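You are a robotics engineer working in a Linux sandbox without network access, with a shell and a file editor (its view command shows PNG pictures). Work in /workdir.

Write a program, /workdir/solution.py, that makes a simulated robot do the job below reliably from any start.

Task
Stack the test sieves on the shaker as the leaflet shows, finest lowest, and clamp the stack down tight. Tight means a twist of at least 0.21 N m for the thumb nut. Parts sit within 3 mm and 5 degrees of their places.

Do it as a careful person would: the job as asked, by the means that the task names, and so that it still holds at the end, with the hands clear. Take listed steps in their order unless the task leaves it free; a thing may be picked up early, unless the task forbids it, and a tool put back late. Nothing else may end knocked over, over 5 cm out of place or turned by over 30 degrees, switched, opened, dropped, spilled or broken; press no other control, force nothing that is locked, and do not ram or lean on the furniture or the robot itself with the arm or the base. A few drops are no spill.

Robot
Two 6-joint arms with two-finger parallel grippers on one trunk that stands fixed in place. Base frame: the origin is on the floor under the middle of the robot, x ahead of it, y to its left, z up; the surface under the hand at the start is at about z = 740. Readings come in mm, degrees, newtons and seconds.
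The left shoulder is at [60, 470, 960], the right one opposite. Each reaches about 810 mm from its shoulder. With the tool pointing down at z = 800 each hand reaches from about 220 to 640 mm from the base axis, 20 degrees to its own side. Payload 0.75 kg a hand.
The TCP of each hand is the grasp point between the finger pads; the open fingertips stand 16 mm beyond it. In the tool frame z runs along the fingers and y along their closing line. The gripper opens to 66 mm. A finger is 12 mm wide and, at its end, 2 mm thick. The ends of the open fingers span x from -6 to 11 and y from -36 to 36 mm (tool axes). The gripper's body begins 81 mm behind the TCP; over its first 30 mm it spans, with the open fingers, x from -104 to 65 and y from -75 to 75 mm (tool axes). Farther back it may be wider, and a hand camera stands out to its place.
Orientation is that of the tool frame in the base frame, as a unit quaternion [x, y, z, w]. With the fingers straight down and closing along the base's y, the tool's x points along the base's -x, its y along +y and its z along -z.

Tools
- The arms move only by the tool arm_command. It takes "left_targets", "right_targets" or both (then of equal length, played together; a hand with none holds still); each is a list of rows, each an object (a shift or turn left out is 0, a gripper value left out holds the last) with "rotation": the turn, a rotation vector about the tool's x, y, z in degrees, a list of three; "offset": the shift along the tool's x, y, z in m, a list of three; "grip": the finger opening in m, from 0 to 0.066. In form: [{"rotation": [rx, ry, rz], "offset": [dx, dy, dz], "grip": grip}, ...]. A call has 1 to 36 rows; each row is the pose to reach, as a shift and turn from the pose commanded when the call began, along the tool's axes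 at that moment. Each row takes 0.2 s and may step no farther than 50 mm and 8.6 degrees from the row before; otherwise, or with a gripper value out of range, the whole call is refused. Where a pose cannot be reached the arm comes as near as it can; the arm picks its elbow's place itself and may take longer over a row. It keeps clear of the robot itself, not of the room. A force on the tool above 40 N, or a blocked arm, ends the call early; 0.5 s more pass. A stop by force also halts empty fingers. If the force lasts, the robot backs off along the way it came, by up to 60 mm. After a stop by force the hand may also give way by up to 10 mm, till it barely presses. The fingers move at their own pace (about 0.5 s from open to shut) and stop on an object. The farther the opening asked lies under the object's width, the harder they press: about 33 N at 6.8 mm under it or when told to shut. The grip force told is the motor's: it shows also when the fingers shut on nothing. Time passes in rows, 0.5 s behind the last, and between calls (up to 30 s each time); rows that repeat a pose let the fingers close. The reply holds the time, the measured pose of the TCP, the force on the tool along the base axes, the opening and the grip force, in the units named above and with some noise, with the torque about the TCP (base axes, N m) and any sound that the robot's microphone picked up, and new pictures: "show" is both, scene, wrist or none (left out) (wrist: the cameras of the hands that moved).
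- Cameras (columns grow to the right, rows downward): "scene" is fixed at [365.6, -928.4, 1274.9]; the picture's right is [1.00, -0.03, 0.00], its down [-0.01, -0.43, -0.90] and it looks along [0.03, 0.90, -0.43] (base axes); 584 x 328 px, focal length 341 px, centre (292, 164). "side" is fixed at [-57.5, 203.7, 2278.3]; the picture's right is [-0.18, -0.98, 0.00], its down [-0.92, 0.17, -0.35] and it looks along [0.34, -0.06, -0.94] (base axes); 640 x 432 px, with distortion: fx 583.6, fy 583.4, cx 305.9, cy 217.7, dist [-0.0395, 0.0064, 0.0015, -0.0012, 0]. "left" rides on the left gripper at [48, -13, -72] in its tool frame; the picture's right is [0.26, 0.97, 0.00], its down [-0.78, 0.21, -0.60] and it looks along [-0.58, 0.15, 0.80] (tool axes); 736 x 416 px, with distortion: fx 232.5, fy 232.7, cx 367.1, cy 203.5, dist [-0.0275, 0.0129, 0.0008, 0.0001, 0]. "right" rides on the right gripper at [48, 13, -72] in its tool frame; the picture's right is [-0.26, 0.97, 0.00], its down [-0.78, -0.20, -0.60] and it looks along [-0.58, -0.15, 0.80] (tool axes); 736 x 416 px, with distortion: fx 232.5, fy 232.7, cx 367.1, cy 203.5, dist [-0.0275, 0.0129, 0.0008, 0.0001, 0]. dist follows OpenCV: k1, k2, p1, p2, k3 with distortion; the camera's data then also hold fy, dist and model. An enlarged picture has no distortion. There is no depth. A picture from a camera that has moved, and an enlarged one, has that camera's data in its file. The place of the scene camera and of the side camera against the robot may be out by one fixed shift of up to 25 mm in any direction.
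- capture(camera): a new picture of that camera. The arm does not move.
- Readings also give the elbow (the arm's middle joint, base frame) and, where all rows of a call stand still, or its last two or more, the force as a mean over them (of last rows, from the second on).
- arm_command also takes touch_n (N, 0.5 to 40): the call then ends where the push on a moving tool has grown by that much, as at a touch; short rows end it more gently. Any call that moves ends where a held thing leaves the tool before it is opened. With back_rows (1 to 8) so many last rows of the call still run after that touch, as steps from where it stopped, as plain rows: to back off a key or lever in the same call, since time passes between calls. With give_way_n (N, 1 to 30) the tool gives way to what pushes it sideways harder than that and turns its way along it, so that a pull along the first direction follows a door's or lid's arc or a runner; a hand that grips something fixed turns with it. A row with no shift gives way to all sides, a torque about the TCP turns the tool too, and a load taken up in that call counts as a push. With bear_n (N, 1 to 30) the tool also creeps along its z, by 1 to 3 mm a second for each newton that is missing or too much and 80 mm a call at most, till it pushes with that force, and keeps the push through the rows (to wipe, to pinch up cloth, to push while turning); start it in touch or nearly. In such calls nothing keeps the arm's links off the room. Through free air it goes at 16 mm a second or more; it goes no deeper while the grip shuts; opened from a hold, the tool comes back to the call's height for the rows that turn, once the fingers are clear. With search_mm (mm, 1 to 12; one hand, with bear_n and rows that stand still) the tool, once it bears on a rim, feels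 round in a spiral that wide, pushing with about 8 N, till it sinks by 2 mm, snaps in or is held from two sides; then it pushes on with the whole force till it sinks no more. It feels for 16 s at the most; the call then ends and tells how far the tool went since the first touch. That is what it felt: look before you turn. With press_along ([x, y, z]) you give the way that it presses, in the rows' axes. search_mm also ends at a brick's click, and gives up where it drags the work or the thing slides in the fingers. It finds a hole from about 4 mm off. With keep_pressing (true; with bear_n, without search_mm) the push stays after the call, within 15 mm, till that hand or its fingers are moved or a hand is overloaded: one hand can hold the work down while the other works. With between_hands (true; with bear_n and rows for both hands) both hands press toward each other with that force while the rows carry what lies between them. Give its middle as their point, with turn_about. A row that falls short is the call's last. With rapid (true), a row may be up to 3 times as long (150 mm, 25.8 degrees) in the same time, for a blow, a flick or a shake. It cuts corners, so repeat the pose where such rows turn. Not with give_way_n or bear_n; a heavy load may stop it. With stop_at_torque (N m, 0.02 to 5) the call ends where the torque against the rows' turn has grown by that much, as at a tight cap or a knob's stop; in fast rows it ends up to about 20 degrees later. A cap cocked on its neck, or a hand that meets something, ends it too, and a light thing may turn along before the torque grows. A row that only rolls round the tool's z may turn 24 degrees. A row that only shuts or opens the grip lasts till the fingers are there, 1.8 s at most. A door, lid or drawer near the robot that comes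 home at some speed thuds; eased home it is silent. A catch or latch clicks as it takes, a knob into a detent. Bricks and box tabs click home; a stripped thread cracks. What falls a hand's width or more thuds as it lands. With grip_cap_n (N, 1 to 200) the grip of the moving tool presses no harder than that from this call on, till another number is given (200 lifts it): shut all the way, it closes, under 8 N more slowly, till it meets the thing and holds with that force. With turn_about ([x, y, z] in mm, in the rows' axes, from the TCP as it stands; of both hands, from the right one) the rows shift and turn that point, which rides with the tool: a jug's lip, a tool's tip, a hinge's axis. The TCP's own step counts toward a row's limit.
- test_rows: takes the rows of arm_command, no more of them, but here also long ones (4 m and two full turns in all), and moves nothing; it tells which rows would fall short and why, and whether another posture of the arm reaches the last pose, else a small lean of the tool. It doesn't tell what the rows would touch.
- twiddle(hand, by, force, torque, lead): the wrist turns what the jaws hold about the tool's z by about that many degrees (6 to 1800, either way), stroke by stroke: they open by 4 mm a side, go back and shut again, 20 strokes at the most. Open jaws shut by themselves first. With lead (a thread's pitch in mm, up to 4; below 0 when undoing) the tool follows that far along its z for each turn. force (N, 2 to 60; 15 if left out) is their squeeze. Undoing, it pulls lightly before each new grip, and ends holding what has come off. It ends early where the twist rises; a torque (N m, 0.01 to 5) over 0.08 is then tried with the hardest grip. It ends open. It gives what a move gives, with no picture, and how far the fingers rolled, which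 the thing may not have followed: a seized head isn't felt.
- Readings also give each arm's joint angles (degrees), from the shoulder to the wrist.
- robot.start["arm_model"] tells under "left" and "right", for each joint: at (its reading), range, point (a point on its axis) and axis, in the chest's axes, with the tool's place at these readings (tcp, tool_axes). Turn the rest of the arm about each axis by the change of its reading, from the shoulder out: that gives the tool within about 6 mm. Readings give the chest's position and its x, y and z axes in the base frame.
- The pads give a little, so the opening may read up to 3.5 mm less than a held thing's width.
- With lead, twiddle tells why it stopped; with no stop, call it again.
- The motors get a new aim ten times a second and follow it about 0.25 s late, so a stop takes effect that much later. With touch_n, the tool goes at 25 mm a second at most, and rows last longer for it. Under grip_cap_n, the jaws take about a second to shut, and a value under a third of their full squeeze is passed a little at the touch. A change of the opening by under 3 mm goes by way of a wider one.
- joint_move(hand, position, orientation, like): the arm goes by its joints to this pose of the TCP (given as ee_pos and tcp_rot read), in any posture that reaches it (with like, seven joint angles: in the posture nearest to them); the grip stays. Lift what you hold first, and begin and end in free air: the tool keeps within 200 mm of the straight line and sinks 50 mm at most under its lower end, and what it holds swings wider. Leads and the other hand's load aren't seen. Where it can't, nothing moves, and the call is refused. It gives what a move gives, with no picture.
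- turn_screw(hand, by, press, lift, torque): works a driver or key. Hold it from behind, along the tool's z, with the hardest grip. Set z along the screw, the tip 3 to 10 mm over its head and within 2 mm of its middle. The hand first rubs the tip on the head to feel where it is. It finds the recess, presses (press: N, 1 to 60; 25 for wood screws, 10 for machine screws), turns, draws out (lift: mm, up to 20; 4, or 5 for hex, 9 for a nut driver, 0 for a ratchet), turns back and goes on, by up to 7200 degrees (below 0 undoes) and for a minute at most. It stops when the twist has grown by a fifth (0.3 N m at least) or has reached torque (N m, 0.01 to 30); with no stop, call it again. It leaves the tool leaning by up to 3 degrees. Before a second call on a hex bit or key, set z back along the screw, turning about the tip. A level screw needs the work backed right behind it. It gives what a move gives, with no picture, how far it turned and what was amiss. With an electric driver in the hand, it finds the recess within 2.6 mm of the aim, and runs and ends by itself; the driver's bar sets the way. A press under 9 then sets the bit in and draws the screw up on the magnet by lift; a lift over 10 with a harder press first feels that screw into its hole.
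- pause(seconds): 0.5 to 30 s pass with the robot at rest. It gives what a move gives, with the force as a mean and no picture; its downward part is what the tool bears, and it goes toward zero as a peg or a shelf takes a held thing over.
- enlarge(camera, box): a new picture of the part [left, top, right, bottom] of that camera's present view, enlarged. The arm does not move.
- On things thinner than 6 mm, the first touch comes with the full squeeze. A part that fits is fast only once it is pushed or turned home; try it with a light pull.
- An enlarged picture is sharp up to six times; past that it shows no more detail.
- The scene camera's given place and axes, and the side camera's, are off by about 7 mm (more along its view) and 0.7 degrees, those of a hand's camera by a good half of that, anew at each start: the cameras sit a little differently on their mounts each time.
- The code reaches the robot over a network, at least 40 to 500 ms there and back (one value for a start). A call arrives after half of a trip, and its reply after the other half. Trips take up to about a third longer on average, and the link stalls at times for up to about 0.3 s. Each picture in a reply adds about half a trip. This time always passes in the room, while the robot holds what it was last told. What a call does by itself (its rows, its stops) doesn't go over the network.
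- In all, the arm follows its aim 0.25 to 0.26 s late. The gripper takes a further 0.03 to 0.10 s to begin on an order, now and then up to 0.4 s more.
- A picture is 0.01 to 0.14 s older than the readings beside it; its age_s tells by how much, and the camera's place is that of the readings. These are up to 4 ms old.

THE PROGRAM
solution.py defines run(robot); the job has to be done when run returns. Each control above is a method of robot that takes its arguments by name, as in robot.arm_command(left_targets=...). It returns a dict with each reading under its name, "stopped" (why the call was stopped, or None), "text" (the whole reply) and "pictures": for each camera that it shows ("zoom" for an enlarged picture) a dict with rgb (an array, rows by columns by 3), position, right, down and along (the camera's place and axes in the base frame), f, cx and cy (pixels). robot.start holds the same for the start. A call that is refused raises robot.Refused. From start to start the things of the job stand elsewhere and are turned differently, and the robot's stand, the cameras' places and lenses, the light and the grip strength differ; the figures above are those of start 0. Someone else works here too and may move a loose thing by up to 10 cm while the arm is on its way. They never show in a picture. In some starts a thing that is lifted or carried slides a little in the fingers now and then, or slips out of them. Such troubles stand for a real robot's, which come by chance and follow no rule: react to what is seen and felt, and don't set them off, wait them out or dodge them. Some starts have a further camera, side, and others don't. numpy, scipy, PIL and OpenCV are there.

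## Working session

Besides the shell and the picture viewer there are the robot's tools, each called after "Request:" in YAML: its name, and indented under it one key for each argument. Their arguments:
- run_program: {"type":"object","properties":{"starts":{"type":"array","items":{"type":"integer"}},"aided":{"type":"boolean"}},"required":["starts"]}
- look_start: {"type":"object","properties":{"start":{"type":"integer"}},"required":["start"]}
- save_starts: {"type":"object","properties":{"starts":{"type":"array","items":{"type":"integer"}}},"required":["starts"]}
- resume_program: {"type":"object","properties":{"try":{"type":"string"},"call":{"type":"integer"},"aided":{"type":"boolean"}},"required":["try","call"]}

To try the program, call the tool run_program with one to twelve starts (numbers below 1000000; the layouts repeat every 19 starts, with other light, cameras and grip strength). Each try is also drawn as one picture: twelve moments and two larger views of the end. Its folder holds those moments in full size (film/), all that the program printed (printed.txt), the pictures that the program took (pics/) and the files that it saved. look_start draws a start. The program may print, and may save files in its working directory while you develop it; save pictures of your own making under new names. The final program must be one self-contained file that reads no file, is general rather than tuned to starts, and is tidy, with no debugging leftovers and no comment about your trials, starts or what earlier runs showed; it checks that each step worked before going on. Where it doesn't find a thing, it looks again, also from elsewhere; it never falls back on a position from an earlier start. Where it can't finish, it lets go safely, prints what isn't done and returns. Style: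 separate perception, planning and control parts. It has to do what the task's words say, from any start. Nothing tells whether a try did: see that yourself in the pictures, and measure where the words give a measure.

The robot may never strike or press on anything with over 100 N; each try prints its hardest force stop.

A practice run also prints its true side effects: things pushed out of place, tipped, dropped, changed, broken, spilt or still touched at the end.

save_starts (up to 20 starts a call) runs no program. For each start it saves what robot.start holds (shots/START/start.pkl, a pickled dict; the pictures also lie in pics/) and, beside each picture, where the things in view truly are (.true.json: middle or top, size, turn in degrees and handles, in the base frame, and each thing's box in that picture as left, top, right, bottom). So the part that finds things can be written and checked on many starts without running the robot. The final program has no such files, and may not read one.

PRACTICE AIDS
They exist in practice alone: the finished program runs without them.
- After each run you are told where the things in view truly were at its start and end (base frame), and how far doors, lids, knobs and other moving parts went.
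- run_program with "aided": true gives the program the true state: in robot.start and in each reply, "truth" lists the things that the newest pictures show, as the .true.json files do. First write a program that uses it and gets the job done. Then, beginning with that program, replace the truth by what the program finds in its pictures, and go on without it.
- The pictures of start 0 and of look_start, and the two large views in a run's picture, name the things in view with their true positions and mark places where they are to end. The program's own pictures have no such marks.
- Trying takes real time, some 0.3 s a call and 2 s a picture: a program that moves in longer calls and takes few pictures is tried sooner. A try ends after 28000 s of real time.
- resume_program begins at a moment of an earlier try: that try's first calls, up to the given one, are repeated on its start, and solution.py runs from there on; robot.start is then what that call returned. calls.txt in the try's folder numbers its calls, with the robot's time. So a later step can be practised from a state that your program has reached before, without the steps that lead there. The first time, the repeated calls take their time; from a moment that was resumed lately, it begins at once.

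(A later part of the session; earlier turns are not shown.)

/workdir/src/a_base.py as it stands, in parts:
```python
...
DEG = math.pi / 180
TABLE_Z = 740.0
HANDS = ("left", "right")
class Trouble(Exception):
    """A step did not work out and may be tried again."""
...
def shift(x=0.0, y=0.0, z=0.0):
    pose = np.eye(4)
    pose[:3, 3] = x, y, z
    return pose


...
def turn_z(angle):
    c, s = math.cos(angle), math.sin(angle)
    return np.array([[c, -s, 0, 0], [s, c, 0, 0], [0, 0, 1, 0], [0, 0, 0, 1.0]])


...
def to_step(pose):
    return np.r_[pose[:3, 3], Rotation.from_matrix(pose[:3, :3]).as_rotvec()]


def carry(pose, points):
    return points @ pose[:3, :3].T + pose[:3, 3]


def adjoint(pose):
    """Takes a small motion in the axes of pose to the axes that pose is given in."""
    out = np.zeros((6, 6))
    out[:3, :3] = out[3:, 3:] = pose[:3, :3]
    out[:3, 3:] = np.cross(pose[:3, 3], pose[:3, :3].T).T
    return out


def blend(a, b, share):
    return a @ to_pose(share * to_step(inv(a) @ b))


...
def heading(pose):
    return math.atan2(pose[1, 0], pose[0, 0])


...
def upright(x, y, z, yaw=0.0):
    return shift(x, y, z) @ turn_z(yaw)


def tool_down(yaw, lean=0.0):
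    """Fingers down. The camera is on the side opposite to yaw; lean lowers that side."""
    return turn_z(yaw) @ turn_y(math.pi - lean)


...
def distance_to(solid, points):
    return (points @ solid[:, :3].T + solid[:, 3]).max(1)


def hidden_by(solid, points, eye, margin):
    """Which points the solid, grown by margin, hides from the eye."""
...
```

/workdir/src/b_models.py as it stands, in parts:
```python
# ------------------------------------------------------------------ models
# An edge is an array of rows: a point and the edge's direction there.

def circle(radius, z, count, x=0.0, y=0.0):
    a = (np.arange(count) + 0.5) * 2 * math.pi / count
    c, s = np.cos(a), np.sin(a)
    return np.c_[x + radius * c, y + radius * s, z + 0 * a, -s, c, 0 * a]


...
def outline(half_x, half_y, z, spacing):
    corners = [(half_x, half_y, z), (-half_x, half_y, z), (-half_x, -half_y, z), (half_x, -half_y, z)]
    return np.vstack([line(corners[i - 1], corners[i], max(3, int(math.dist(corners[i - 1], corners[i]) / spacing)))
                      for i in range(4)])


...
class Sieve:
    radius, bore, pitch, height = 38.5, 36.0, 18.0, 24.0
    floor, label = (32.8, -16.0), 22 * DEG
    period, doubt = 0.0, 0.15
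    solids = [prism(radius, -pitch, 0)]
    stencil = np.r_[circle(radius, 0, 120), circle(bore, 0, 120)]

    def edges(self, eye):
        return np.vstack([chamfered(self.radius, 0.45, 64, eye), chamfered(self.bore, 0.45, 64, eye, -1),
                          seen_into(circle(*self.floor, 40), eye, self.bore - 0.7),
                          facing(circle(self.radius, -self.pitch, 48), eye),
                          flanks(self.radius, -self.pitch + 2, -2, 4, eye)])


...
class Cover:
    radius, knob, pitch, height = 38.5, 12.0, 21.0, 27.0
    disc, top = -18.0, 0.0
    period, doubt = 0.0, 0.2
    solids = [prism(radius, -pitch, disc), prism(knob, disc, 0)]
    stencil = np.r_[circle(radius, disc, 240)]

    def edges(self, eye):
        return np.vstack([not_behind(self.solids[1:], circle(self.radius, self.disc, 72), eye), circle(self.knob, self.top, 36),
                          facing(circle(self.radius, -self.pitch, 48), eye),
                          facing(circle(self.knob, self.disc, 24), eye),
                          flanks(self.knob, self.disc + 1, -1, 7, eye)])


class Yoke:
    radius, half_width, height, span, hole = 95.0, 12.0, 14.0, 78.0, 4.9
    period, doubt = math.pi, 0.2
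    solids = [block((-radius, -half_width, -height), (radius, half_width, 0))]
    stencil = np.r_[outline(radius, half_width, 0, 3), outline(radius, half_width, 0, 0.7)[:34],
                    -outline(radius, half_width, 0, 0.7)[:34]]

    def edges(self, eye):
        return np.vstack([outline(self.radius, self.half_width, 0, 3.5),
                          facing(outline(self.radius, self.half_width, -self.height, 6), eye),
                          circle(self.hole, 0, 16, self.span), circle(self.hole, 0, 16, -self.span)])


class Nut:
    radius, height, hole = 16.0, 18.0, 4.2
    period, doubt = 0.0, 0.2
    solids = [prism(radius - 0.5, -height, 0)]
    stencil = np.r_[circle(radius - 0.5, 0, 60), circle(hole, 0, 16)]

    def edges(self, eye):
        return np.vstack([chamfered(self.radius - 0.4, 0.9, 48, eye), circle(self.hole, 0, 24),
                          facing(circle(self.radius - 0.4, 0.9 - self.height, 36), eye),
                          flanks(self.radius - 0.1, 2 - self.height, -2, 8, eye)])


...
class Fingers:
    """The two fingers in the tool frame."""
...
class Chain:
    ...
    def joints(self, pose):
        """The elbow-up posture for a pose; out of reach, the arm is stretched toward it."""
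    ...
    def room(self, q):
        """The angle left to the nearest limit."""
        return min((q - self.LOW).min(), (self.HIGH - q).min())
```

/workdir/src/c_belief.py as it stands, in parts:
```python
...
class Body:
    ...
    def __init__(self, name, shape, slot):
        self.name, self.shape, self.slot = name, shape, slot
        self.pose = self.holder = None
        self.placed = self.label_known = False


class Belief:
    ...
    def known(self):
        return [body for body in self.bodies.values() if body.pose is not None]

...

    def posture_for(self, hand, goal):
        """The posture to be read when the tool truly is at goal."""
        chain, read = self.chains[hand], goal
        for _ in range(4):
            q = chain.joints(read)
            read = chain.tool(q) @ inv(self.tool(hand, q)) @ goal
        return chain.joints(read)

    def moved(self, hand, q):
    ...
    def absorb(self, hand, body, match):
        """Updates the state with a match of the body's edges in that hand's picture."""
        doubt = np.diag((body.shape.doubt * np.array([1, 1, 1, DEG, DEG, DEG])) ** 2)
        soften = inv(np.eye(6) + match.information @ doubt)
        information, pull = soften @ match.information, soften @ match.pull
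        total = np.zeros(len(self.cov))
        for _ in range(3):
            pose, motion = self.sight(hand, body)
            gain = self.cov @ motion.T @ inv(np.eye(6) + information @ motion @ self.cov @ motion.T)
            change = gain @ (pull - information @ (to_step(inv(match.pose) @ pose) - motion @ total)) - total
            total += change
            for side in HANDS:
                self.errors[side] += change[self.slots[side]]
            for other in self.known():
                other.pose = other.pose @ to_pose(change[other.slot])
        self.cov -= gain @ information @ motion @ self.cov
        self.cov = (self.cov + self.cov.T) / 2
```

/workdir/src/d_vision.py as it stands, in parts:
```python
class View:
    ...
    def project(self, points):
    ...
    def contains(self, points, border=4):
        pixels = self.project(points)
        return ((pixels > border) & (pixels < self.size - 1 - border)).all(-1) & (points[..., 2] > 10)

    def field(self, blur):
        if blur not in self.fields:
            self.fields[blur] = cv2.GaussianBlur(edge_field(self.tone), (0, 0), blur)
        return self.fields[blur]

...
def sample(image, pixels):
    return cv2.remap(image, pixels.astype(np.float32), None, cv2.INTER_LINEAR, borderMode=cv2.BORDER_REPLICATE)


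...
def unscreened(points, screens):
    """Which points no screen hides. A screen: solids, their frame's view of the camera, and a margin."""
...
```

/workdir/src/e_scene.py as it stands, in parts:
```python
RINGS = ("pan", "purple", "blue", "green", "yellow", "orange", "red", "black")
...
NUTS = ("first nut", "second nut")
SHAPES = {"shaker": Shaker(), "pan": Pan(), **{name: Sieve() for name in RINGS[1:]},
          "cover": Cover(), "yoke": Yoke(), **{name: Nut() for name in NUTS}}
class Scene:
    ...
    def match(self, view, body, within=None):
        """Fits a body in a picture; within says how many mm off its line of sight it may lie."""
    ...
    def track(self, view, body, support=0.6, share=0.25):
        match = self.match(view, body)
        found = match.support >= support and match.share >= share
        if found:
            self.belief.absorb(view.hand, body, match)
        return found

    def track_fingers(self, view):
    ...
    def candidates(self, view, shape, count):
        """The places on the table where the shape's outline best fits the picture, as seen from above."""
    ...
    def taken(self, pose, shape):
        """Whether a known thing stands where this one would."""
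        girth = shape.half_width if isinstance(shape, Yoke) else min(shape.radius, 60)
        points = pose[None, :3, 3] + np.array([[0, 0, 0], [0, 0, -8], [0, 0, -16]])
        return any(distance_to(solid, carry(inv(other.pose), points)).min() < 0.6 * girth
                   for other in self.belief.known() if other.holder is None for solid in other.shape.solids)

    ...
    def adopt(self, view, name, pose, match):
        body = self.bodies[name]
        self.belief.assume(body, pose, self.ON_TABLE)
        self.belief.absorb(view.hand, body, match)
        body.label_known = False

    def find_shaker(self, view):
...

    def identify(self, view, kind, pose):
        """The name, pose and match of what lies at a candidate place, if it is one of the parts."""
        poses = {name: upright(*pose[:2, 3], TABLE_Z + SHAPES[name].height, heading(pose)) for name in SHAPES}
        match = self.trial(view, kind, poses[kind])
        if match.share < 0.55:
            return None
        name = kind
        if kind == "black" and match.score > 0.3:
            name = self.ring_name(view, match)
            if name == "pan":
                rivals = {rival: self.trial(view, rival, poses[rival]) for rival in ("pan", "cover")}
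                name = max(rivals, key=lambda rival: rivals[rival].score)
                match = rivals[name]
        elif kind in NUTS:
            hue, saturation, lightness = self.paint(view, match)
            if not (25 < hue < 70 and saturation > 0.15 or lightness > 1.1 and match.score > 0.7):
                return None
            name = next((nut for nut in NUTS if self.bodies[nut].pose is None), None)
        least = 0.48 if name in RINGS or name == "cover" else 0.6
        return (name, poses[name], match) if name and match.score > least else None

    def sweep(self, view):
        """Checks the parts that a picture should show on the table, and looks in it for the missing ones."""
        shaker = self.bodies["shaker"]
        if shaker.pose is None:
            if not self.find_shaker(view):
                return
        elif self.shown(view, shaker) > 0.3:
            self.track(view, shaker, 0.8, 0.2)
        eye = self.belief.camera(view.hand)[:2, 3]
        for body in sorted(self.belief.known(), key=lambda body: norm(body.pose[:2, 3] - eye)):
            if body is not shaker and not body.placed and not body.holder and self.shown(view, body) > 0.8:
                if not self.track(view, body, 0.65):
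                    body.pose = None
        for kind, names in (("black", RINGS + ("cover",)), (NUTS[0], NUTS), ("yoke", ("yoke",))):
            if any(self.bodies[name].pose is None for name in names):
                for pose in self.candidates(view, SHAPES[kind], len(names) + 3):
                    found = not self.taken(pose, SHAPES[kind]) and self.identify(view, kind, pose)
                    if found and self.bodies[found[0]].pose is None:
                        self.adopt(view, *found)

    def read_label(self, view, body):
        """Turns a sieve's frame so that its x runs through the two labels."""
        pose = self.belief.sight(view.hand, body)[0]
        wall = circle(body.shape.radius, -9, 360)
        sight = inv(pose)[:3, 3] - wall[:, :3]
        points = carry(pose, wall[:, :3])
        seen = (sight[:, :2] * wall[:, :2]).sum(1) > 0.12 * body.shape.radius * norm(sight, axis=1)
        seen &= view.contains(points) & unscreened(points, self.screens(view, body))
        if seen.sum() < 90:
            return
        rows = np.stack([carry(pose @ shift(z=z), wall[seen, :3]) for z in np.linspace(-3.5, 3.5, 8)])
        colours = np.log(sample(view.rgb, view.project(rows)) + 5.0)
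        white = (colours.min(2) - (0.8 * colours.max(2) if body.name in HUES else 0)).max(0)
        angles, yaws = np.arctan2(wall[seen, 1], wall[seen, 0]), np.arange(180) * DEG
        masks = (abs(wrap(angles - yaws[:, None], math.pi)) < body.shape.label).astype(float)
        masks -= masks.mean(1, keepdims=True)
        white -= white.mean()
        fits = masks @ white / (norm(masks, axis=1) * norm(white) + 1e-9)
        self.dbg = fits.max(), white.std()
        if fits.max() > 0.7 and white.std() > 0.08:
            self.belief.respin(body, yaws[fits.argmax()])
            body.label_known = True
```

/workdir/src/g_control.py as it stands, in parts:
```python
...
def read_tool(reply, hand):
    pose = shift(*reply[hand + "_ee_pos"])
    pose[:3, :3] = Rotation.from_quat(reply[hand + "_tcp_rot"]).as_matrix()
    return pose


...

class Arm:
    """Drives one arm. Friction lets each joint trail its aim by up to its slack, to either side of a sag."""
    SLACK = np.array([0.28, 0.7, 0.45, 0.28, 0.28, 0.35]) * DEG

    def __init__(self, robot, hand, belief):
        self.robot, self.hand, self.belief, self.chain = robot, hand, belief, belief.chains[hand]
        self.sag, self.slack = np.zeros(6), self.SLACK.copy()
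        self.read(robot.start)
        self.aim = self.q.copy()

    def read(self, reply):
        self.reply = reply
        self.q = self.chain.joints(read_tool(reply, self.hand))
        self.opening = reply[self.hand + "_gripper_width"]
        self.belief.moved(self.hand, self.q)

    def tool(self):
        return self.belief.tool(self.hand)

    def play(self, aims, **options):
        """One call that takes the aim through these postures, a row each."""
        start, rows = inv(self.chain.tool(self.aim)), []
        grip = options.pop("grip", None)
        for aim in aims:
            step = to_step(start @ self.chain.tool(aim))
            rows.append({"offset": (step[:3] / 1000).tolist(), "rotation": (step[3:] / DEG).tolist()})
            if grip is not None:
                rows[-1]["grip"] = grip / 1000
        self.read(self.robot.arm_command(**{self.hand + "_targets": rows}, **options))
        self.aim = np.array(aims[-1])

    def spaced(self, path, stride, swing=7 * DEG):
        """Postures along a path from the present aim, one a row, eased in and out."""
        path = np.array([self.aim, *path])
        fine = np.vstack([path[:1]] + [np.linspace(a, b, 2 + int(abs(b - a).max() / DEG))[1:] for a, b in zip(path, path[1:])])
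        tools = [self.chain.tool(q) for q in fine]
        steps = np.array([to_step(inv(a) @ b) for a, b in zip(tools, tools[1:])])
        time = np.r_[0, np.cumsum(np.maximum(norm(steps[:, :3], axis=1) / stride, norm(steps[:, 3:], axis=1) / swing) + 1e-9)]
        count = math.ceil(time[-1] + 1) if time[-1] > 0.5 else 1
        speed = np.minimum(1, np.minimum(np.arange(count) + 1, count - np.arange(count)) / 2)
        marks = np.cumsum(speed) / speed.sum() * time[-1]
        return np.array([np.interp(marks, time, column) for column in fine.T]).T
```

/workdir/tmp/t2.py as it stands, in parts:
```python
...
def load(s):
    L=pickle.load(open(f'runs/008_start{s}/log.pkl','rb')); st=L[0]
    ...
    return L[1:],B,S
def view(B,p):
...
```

View /workdir/tmp/a.png

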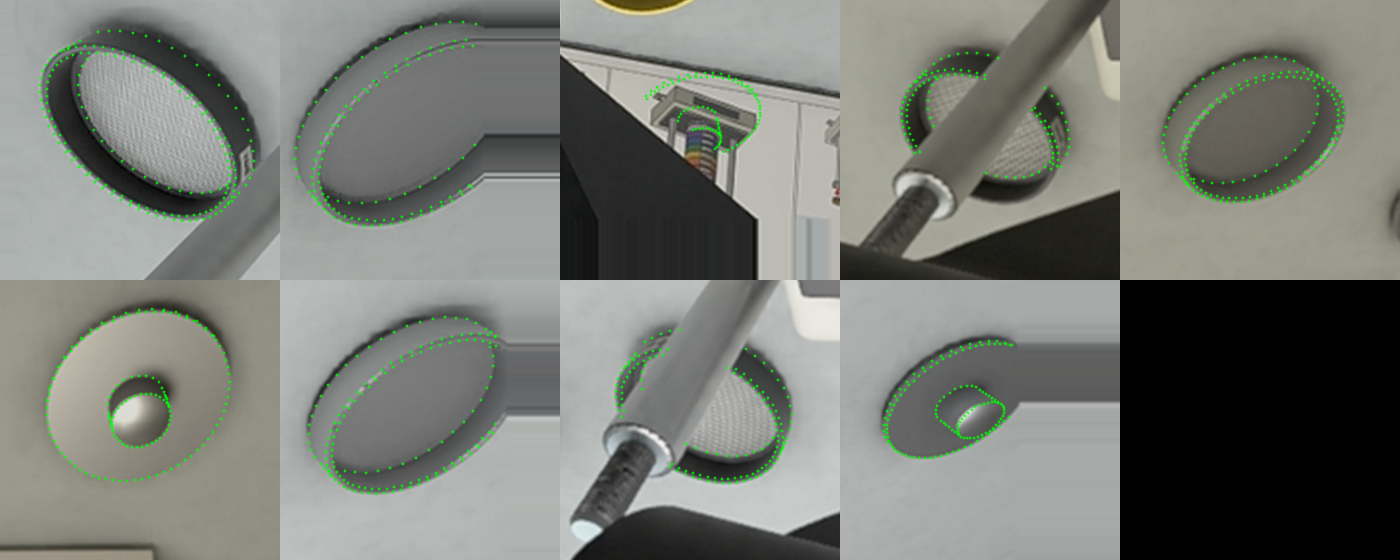

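```bash
cd /workdir; python - <<'E'
s=open('/workdir/src/e_scene.py').read()
s=s.replace('''        body.label_known = False
''','''        body.label_known, body.quality = False, match.score * match.share
''')
s=s.replace('''        if match.share < 0.55:
            return None
''','''        if match.share < 0.6 or kind != "yoke" and self.clutter(view, match) > 0.45:
            return None
''')
s=s.replace('''    def identify(''','''    def clutter(self, view, match):
        """The share of a body's surroundings that is not plain table."""
        eye, shape = inv(match.pose)[:3, 3], match.shape
        around = np.vstack([circle(shape.radius + gap, -shape.height, 60) for gap in (10, 18)])[:, :3]
        points = carry(match.pose, around[~hidden_by(shape.solids[0], around, eye, 6)])
        points = points[view.contains(points) & unscreened(points, match.screens)]
        return (norm(sample(view.field(1.0), view.project(points)[None]), axis=2) > 0.3).mean() if len(points) else 1.0

    def identify(''')
a=s.index('        for kind, names in (("black"'); b=s.index('    def read_label')
s=s[:a]+'''        for kind, names in (("black", RINGS + ("cover",)), (NUTS[0], NUTS), ("yoke", ("yoke",))):
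            if any(self.bodies[name].pose is None or self.bodies[name].quality < 0.5 for name in names):
                for pose in self.candidates(view, SHAPES[kind], len(names) + 3):
                    found = not self.taken(pose, SHAPES[kind]) and self.identify(view, kind, pose)
                    if found and self.outdoes(self.bodies[found[0]], found[2]):
                        self.adopt(view, *found)

    @staticmethod
    def outdoes(body, match):
        return body.pose is None or not body.placed and not body.holder and match.score * match.share > body.quality + 0.05

'''+s[b:]
s=s.replace('''            self.belief.absorb(view.hand, body, match)
        return found''','''            self.belief.absorb(view.hand, body, match)
            body.quality = max(body.quality, match.score * match.share)
        return found''')
open('/workdir/src/e_scene.py','w').write(s)
s=open('/workdir/src/c_belief.py').read()
s=s.replace("        self.placed = self.label_known = False\n","        self.placed = self.label_known = False\n        self.quality = 0.0\n")
s=s.replace('''        soften = inv(np.eye(6) + match.information @ doubt)
''','''        soften = inv(4 * np.eye(6) + match.information @ doubt)
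''')
s=s.replace('''    def posture_for(self, hand, goal):''','''    def posture_for(self, hand, goal, rounds=4):''').replace("        for _ in range(4):\n            q = chain.joints(read)","        for _ in range(rounds):\n            q = chain.joints(read)")
open('/workdir/src/c_belief.py','w').write(s)

s=open('/workdir/src/b_models.py').read()
s=s.replace('''    stencil = np.r_[circle(radius, 0, 120), circle(bore, 0, 120)]
''','''    stencil = np.r_[circle(radius, 0, 120), circle(bore, 0, 120)]
    pinch, width, opening, entry = (37.25, 0, -6.0), 2.5, 20.0, 6.0
    twists, leans = (-math.pi / 2, math.pi / 2), (0, 7, 14, 21, 28, 35, -10, -20)
''')
s=s.replace('''    stencil = np.r_[circle(radius, disc, 240)]
''','''    stencil = np.r_[circle(radius, disc, 240)]
    pinch, width, opening, entry = (0, 0, -8.0), 24.0, 44.0, 6.0
    twists, leans = (0,), (0, 8, 16, 24, 30, 36)
''')
s=s.replace('''                    -outline(radius, half_width, 0, 0.7)[:34]]
''','''                    -outline(radius, half_width, 0, 0.7)[:34]]
    pinch, width, opening, entry = (0, 0, -5.5), 24.0, 44.0, 26.0
    twists, leans = (0,), (0, 8, 16, 24, 30, 35, 40)
''')
s=s.replace('''circle(hole, 0, 16)]

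    def edges(self, eye):
        return np.vstack([chamfered''','''circle(hole, 0, 16)]
    pinch, width, opening, entry = (0, 0, -7.0), 32.0, 50.0, 0.0
    twists, leans = (0,), (0, 8, 16, 24, 30, 35, 40)

    def edges(self, eye):
        return np.vstack([chamfered''')
s=s.replace('''# An edge is an array of rows: a point and the edge's direction there.
''','''# An edge is an array of rows: a point and the edge's direction there. A part's shape gives its
# edges and solids, the angle after which it looks the same (period, 0 if round), how far a fit of
# it is trusted (doubt), how it is gripped, and how deep it sinks into its seat (entry).
''')
open('/workdir/src/b_models.py','w').write(s)
E
cat > src/f_plan.py <<'E'
# ---------------------------------------------------------------- planning

def box_points(low, high, spacing):
    """Points on the faces of a box."""
    axes = [np.linspace(a, b, 2 + int((b - a) / spacing)) for a, b in zip(low, high)]
    points = np.stack(np.meshgrid(*axes), -1).reshape(-1, 3)
    return points[((points == low) | (points == high)).any(1)]


def gripper_points(opening):
    """Points on the gripper, in the tool frame."""
    points = [box_points((-30, -75, -105), (30, 75, -81), 9), box_points((-104, -22, -150), (-30, 22, -108), 9),
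              box_points((40, -25, -92), (66, 25, -68), 9), box_points((-38, -45, -215), (38, 45, -105), 16)]
    for rise, side in itertools.product(np.arange(0, 95, 6.0), (-1, 1)):
        y = sorted(side * (opening / 2 + np.array([0, Fingers.thickness + 0.47 * rise])))
        points.append(box_points((max(-30, Fingers.far - 0.38 * rise), y[0], Fingers.tip - rise),
                                 (min(30, Fingers.near + 0.33 * rise), y[1], Fingers.tip - rise), 9))
    return np.unique(np.vstack(points), axis=0)


class Grip:
    """A way to hold a part: which hand, how it leans, and its spin about the part's upright axis."""

    def __init__(self, hand, shape, twist, lean, spin):
        self.hand, self.shape, self.twist, self.lean, self.spin = hand, shape, twist, lean, spin

    def spun(self, spin):
        return Grip(self.hand, self.shape, self.twist, self.lean, spin)

    def tool(self, pose):
        """The tool's pose on a part at pose; the spin counts from the base's x."""
        return (pose @ turn_z(self.spin - heading(pose)) @ shift(*self.shape.pinch) @ tool_down(self.twist, self.lean)
                @ shift(-Fingers.middle, 0, 5 - Fingers.tip))


class Move:
    """One pick and place: the grip, the turn on the way, and the spot on the table if it is only a stopover."""

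    def __init__(self, cost, grip, turn, spot=None):
        self.cost, self.grip, self.turn, self.spot = cost, grip, turn, spot


class Planner:
    SPINS = np.arange(24) * 15 * DEG
    WIDE = 30.0

    def __init__(self, belief):
        self.belief, self.bodies = belief, belief.bodies
        self.clouds, self.backdrop = {}, []

    def fence(self):
        """The leaflet leans back behind the parts on the left: keeps the hands out of that space."""
        x, y = self.bodies["shaker"].pose[:2, 3]
        back = max([x + 70] + [body.pose[0, 3] + min(body.shape.radius, 40) for body in self.belief.known()
                               if body.pose[1, 3] > y + 60]) + 25 - x
        slope = 28 * DEG
        self.backdrop = [np.array([[-math.cos(slope), 0, math.sin(slope), back * math.cos(slope) + 45 * math.sin(slope)],
                                   [0, -1, 0, 40], [0, 0, 1, -225]])]

    def gap(self, points, skip=()):
        """How far these points stay from the things that stand about, up to WIDE."""
        least = self.WIDE
        for body in self.belief.known():
            if body.holder or body in skip:
                continue
            shaker = body.name == "shaker"
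            local = carry(inv(body.pose), points[points[:, 2] < body.pose[2, 3] + (230 if shaker else 0) + 1.5 * self.WIDE])
            if shaker and len(local):
                least = min([least] + [max(distance_to(solid, local).min(), 8.0) for solid in self.backdrop])
            local = local[(abs(local[:, :2]) < body.shape.radius + self.WIDE).all(1)]
            if len(local):
                least = min(least, *(distance_to(solid, local).min() for solid in body.shape.solids))
        return least

    def clearance(self, hand, q, opening, load=None, skip=(), table=False):
        """How far the hand, its forearm and its load stay from other things in this posture."""
        size = 4 * math.ceil(opening / 4)
        if size not in self.clouds:
            self.clouds[size] = gripper_points(size)
        tool, frames = self.belief.tool(hand, q), self.belief.chains[hand].frames(q)
        forearm = np.linspace(frames[2, :3, 3], frames[3, :3, 3], 24)
        side = 35 * frames[2, :3, 1]
        points = [carry(tool, self.clouds[size])] + [forearm + k * side - (0, 0, 40) for k in (-1, -0.5, 0, 0.5, 1)]
        if load:
            outline_ = load.shape.stencil[::3, :3]
            points += [carry(tool @ load.pose, outline_), carry(tool @ load.pose, outline_ * (1, 1, 0) - (0, 0, load.shape.height))]
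        points = np.vstack(points)
        return min(self.gap(points, skip), points[:, 2].min() - TABLE_Z if table else self.WIDE)

    def cost(self, hand, tool, opening, skip=(), rises=(0, 30), least=4.0):
        """What it costs to stand at this pose and straight above it; infinite where that cannot be done."""
        chain, total = self.belief.chains[hand], 0.0
        if norm(tool[:3, 3] - chain.hand * tool[:3, 2] - chain.shoulder) > chain.upper + chain.fore + 20:
            return math.inf
        postures = [self.belief.posture_for(hand, shift(z=rise) @ tool, 1) for rise in rises]
        if min(map(chain.room, postures)) < 7 * DEG:
            return math.inf
        for q in postures:
            gap = self.clearance(hand, q, opening, skip=skip)
            if gap < least:
                return math.inf
            total += (max(0, 20 - gap) / 10) ** 2 + (max(0, 22 * DEG - chain.room(q)) / (10 * DEG)) ** 2 + 0.03 * q[5] ** 2
        return total / len(rises)

    def grips(self, shape, spins):
        return [Grip(hand, shape, twist, lean * DEG, spin)
                for hand, twist, lean, spin in itertools.product(HANDS, shape.twists, shape.leans, spins)]

    def grip_cost(self, body, grip, pose, rises=(0, 30)):
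        return self.cost(grip.hand, grip.tool(pose), grip.shape.opening, (body,), rises) + (grip.lean / (32 * DEG)) ** 2

    def ranked(self, body, grips, pose, rises=(0, 30)):
        costs = [(self.grip_cost(body, grip, pose, rises), grip) for grip in grips]
        return sorted((pair for pair in costs if pair[0] < math.inf), key=lambda pair: pair[0])

    def spins_on(self, body, pose):
        return heading(pose) + (np.array([0, math.pi]) if body.shape.period else self.SPINS)

    def spins_for(self, body, start, end_spin, end):
        """The spins at which to take a part at start so that it comes to lie as end does."""
        if body.shape.period or body.label_known:
            return end_spin - heading(end) + heading(start) + np.array([0, math.pi])
        return self.SPINS[::2]

    def spots(self, body):
        """Free places on the table in front of and beside the shaker."""
        x, y = self.bodies["shaker"].pose[:2, 3]
        radius = min(body.shape.radius, 60)
        disc = np.vstack([circle(r, TABLE_Z + 8, 16)[:, :3] for r in (radius, radius / 2, 1)])
        found = []
        for dx, dy in itertools.product(range(-175, 30, 35), range(-315, 400, 45)):
            gap = self.gap(disc + (x + dx, y + dy, 0), (body,))
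            if gap > 18:
                found.append((upright(x + dx, y + dy, TABLE_Z + body.shape.height), (self.WIDE - gap) / 12))
        return found

    def move(self, body, seat, endings):
        """The next move toward the seat, where endings are the grips that work there, with their costs."""
        moves = []
        for cost, ending in endings[:40]:
            picks = self.ranked(body, map(ending.spun, self.spins_for(body, body.pose, ending.spin, seat)), body.pose)
            moves += [Move(cost + more, grip, ending.spin - grip.spin) for more, grip in picks[:1]]
        best = min(moves, key=lambda move: move.cost, default=None)
        if best and best.cost < endings[0][0] + 3.5:
            return best
        other = self.stopover(body, seat, endings) if endings else None
        if best and not (other and other.cost + 2.5 < best.cost):
            return best
        if other:
            return other
        raise Trouble(f"no way to bring the {body.name} to its place")

    def stopover(self, body, seat, endings):
        """A move to a place on the table from which the part can be taken to its seat."""
        picks = self.ranked(body, self.grips(body.shape, self.spins_on(body, body.pose)), body.pose)[:120:2]
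        if not picks:
            return None
        end_cost, ending = endings[0]
        shoulders = [self.belief.chains[hand].shoulder[:2] for hand in (ending.hand, picks[0][1].hand)]
        spots = sorted(self.spots(body), key=lambda spot: 30 * spot[1] + max(norm(spot[0][:2, 3] - s) for s in shoulders))
        best = None
        for tried, (spot, crowding) in enumerate(spots[:40]):
            if best and tried > 5:
                break
            for second_cost, second in self.ranked(body, map(ending.spun, self.SPINS), spot)[:8]:
                lie = spot @ turn_z(heading(seat) - ending.spin + second.spin)
                for pick_cost, grip in picks:
                    total = end_cost + crowding + second_cost + pick_cost
                    if best and total > best.cost:
                        break
                    for spin in self.spins_for(body, lie, grip.spin, body.pose):
                        cost = total + self.grip_cost(body, grip.spun(spin), spot)
                        if cost < (best.cost if best else math.inf):
                            best = Move(cost, grip, spin - grip.spin, spot)
        return best

    def viewpoint(self, hand, target, opening, skip=(), distances=(160, 220, 300), avoid=()):
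        """A tool pose from which the free half of the picture shows the target from the side, and its cost."""
        toward = target - self.belief.chains[hand].shoulder
        ahead, mount, best = math.atan2(toward[1], toward[0]), self.belief.mount(hand), (math.inf, None)
        for (far, distance), lean, swing in itertools.product(enumerate(distances), (22, 8, 36), (0, -30, 30, -60, 60)):
            effort = 0.8 * far + abs(lean - 22) / 25 + abs(swing) / 100
            if effort > best[0]:
                continue
            tool = tool_down(ahead + swing * DEG, lean * DEG)
            ray = (tool @ mount)[:3, :3] @ np.array([0, -0.32, 0.95])
            tool[:3, 3] = target - distance * ray - (tool @ mount)[:3, 3]
            eye = (tool @ mount)[:3, 3]
            if any(norm(eye - other) < 60 for other in avoid):
                continue
            sight = np.linspace(target - 45 * ray, eye, 30)
            effort += self.cost(hand, tool, opening, rises=(0,), least=18) + (self.WIDE - self.gap(sight, skip)) / 12
            best = min(best, (effort, tool), key=lambda pair: pair[0])
        return best

    def straight(self, hand, start, end):
        """Postures along the straight line between two tool poses, without the first."""
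        step = to_step(inv(start) @ end)
        count = 1 + int(max(norm(step[:3]) / 15, norm(step[3:]) / (8 * DEG)))
        return [self.belief.posture_for(hand, blend(start, end, (i + 1) / count)) for i in range(count)]

    def route(self, hand, goal, opening, load=None):
        """Postures that take the tool to goal well clear of everything, by way of one free pose near each end."""
        chain, start = self.belief.chains[hand], self.belief.tool(hand)
        end = self.belief.posture_for(hand, goal)
        if chain.room(end) < 2 * DEG:
            raise Trouble("a pose is out of reach")
        ends = [self.clearance(hand, q, opening, load, table=True) for q in (self.belief.postures[hand], end)]

        def risk(path, floor):
            if min(map(chain.room, path)) < min(2 * DEG, chain.room(self.belief.postures[hand]) - DEG):
                return math.inf
            gaps = np.array([self.clearance(hand, q, opening, load, table=True) for q in path])
            return math.inf if gaps.min() < floor else (np.maximum(0, 24 - gaps) ** 2).sum()

        def ways_out(pose, gap):
            inward = (chain.shoulder - pose[:3, 3]) * (1, 1, 0)
            inward /= norm(inward)
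            high = max(0, 1045 - pose[2, 3])
            steps = [(0, 0, 40), (0, 0, 90), (-80, 0, 25), (-110, 0, 70), 50 * inward + (0, 0, 50), 130 * inward + (0, 0, 70),
                     40 * inward + (0, 0, high), 130 * inward + (0, 0, high), (-110, 0, high)]
            found = [(0.0, [self.belief.posture_for(hand, pose)])]
            for step in steps:
                path = found[0][1] + self.straight(hand, pose, shift(*step) @ pose)
                found.append((norm(step) + risk(path[1:], min(gap - 1.5, 8)), path))
            return [way for way in found if way[0] < math.inf]

        def span(a, b):
            return norm((a - b) * (450, 400, 300, 150, 150, 60))

        options = sorted(((out + into + span(a[-1], b[-1]), a, b) for (out, a), (into, b)
                          in itertools.product(ways_out(start, ends[0]), ways_out(goal, ends[1]))), key=lambda way: way[0])
        best, best_path = math.inf, None
        for length, a, b in options:
            if length > best:
                break
            middle = list(np.linspace(a[-1], b[-1], 2 + int(span(a[-1], b[-1]) / 15))[1:])
            length += risk(middle, min(min(ends) - 1.5, 8))
            if length < best:
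                best, best_path = length, a[1:] + middle + b[-2::-1]
        if best_path is None:
            raise Trouble("no free way for the arm")
        return best_path


E
python - <<'E'
s=open('/workdir/src/g_control.py').read()
s=s[:s.index('class Arm:')]+'''class Arm:
    """Drives one arm. Friction lets each joint trail its aim by up to its slack, to either side of a sag."""
    SLACK = np.array([0.24, 0.55, 0.38, 0.22, 0.2, 0.3]) * DEG
    SCATTER = np.array([0.06, 0.09, 0.08, 0.11, 0.13, 0.12]) * DEG

    def __init__(self, robot, hand, belief):
        self.robot, self.hand, self.belief, self.chain = robot, hand, belief, belief.chains[hand]
        self.sag = np.array([0, -0.7, -0.5, 0, 0, 0]) * DEG
        self.read(robot.start)
        self.aim, self.aim_known = self.q + self.sag, False
        self.load = None

    def read(self, reply):
        self.q = self.chain.joints(read_tool(reply, self.hand))
        self.opening = reply[self.hand + "_gripper_width"]
        self.wrench = np.r_[reply[self.hand + "_wrist_force"], reply[self.hand + "_ft_torque"]]
        self.belief.moved(self.hand, self.q)

    def tool(self):
        return self.belief.tool(self.hand)

    def reset_aim(self):
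        """Rows count from an aim that is not told; a move to an absolute pose makes it known."""
        pose = self.chain.tool(self.aim)
        try:
            self.read(self.robot.joint_move(hand=self.hand, position=pose[:3, 3].tolist(),
                                            orientation=Rotation.from_matrix(pose[:3, :3]).as_quat().tolist()))
            self.aim_known = True
        except self.robot.Refused:
            pass

    def play(self, aims, grip=None, **options):
        """Takes the aim through these postures, a row each."""
        queue, rows = list(aims), []
        start = last = self.chain.tool(self.aim)
        previous = self.aim
        while queue:
            pose = self.chain.tool(queue[0])
            step, total = to_step(inv(last) @ pose), to_step(inv(start) @ pose)
            if norm(step[:3]) > 48 or norm(step[3:]) > 8.3 * DEG:
                queue.insert(0, (previous + queue[0]) / 2)
                continue
            rows.append({"offset": (total[:3] / 1000).tolist(), "rotation": (total[3:] / DEG).tolist()})
            if grip is not None:
                rows[-1]["grip"] = grip / 1000
            previous, last = queue.pop(0), pose
            if not queue or len(rows) == 36 or norm(total[3:]) > 150 * DEG:
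                reply = self.robot.arm_command(**{self.hand + "_targets": rows}, **options)
                self.read(reply)
                self.aim, start, rows = np.array(previous), last, []
                if reply["stopped"]:
                    self.aim, self.aim_known = self.q + self.sag, False
                    raise Trouble(f"the {self.hand} arm stopped: {reply['stopped']}")

    def grip(self, opening, **options):
        self.play([self.aim], opening, **options)

    def spaced(self, path, stride, swing):
        """Postures along a path from the present one, one a row, eased in and out."""
        path = np.array([self.q, *path])
        fine = np.vstack([path[:1]] + [np.linspace(a, b, 2 + int(abs(b - a).max() / (2 * DEG)))[1:]
                                       for a, b in zip(path, path[1:])])
        tools = [self.chain.tool(q) for q in fine]
        steps = np.array([to_step(inv(a) @ b) for a, b in zip(tools, tools[1:])])
        time = np.r_[0, np.cumsum(np.maximum(norm(steps[:, :3], axis=1) / stride, norm(steps[:, 3:], axis=1) / swing) + 1e-9)]
        count = math.ceil(time[-1] + 1) if time[-1] > 0.5 else 1
        speed = np.minimum(1, np.minimum(np.arange(count) + 1, count - np.arange(count)) / 2)
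        marks = np.cumsum(speed) / speed.sum() * time[-1]
        return np.array([np.interp(marks, time, column) for column in fine.T]).T

    def follow(self, path, stride=32.0, swing=7 * DEG, grip=None, free=True, **options):
        """Follows postures, leading each joint by its friction. In free air it learns the sag on the way."""
        before, previous, aims = self.q, self.q, []
        side = np.clip((self.aim - self.q - self.sag) / self.SLACK, -1, 1)
        for q in self.spaced(path, stride, swing):
            going = abs(q - previous) > 0.03 * DEG
            side = np.where(going, np.sign(q - previous), side)
            previous = np.where(going, q, previous)
            aims.append(q + self.sag + side * self.SLACK)
        self.play(aims, grip, **options)
        if free:
            lag, went = self.aim - self.q, (abs(self.q - before) > 0.12 * DEG) & (abs(side) == 1)
            self.sag = np.where(went, self.sag + 0.7 * (lag - side * self.SLACK - self.sag),
                                np.clip(self.sag, lag - self.SLACK, lag + self.SLACK))

    def miss(self, goal, spot):
        """The shift of a spot that rides with the tool, and the turn, that are left to the goal; base axes."""
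        tool = self.tool()
        return np.r_[carry(goal, spot) - carry(tool, spot), to_step(goal @ inv(tool))[3:]]

    def settle(self, goal, spot, across, height, angle, tries=8):
        """Corrects until the spot is within these bounds of its goal, moving only the joints that are worth it."""
        weights = 1 / np.array([across, across, height, angle, angle, 1.5 * angle])
        for tried in range(tries + 1):
            miss = self.miss(goal, spot) * weights
            if max(norm(miss[:2]), abs(miss[2]), norm(miss[3:5]), abs(miss[5])) < 1:
                return True
            if tried == tries:
                return False
            motion = adjoint(shift(*-carry(self.tool(), spot))) @ self.chain.twists(self.chain.frames(self.q)) * weights[:, None]
            side, options = (self.aim - self.q - self.sag) / self.SLACK, []
            for chosen in itertools.islice(itertools.product((0, 1), repeat=6), 1, None):
                used = motion * chosen
                step = np.linalg.solve(used.T @ used + np.eye(6) / (6 * DEG) ** 2, used.T @ miss)
                scatter = self.SCATTER * (1.5 - 0.5 * side * np.sign(step)) * norm(used, axis=0)
                options.append((norm(miss - used @ step) ** 2 + 0.5 * norm(scatter) ** 2, step))
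            self.follow([self.q + min(options, key=lambda option: option[0])[1]])


'''
open('/workdir/src/g_control.py','w').write(s)
E
```

```text
(no output)
```

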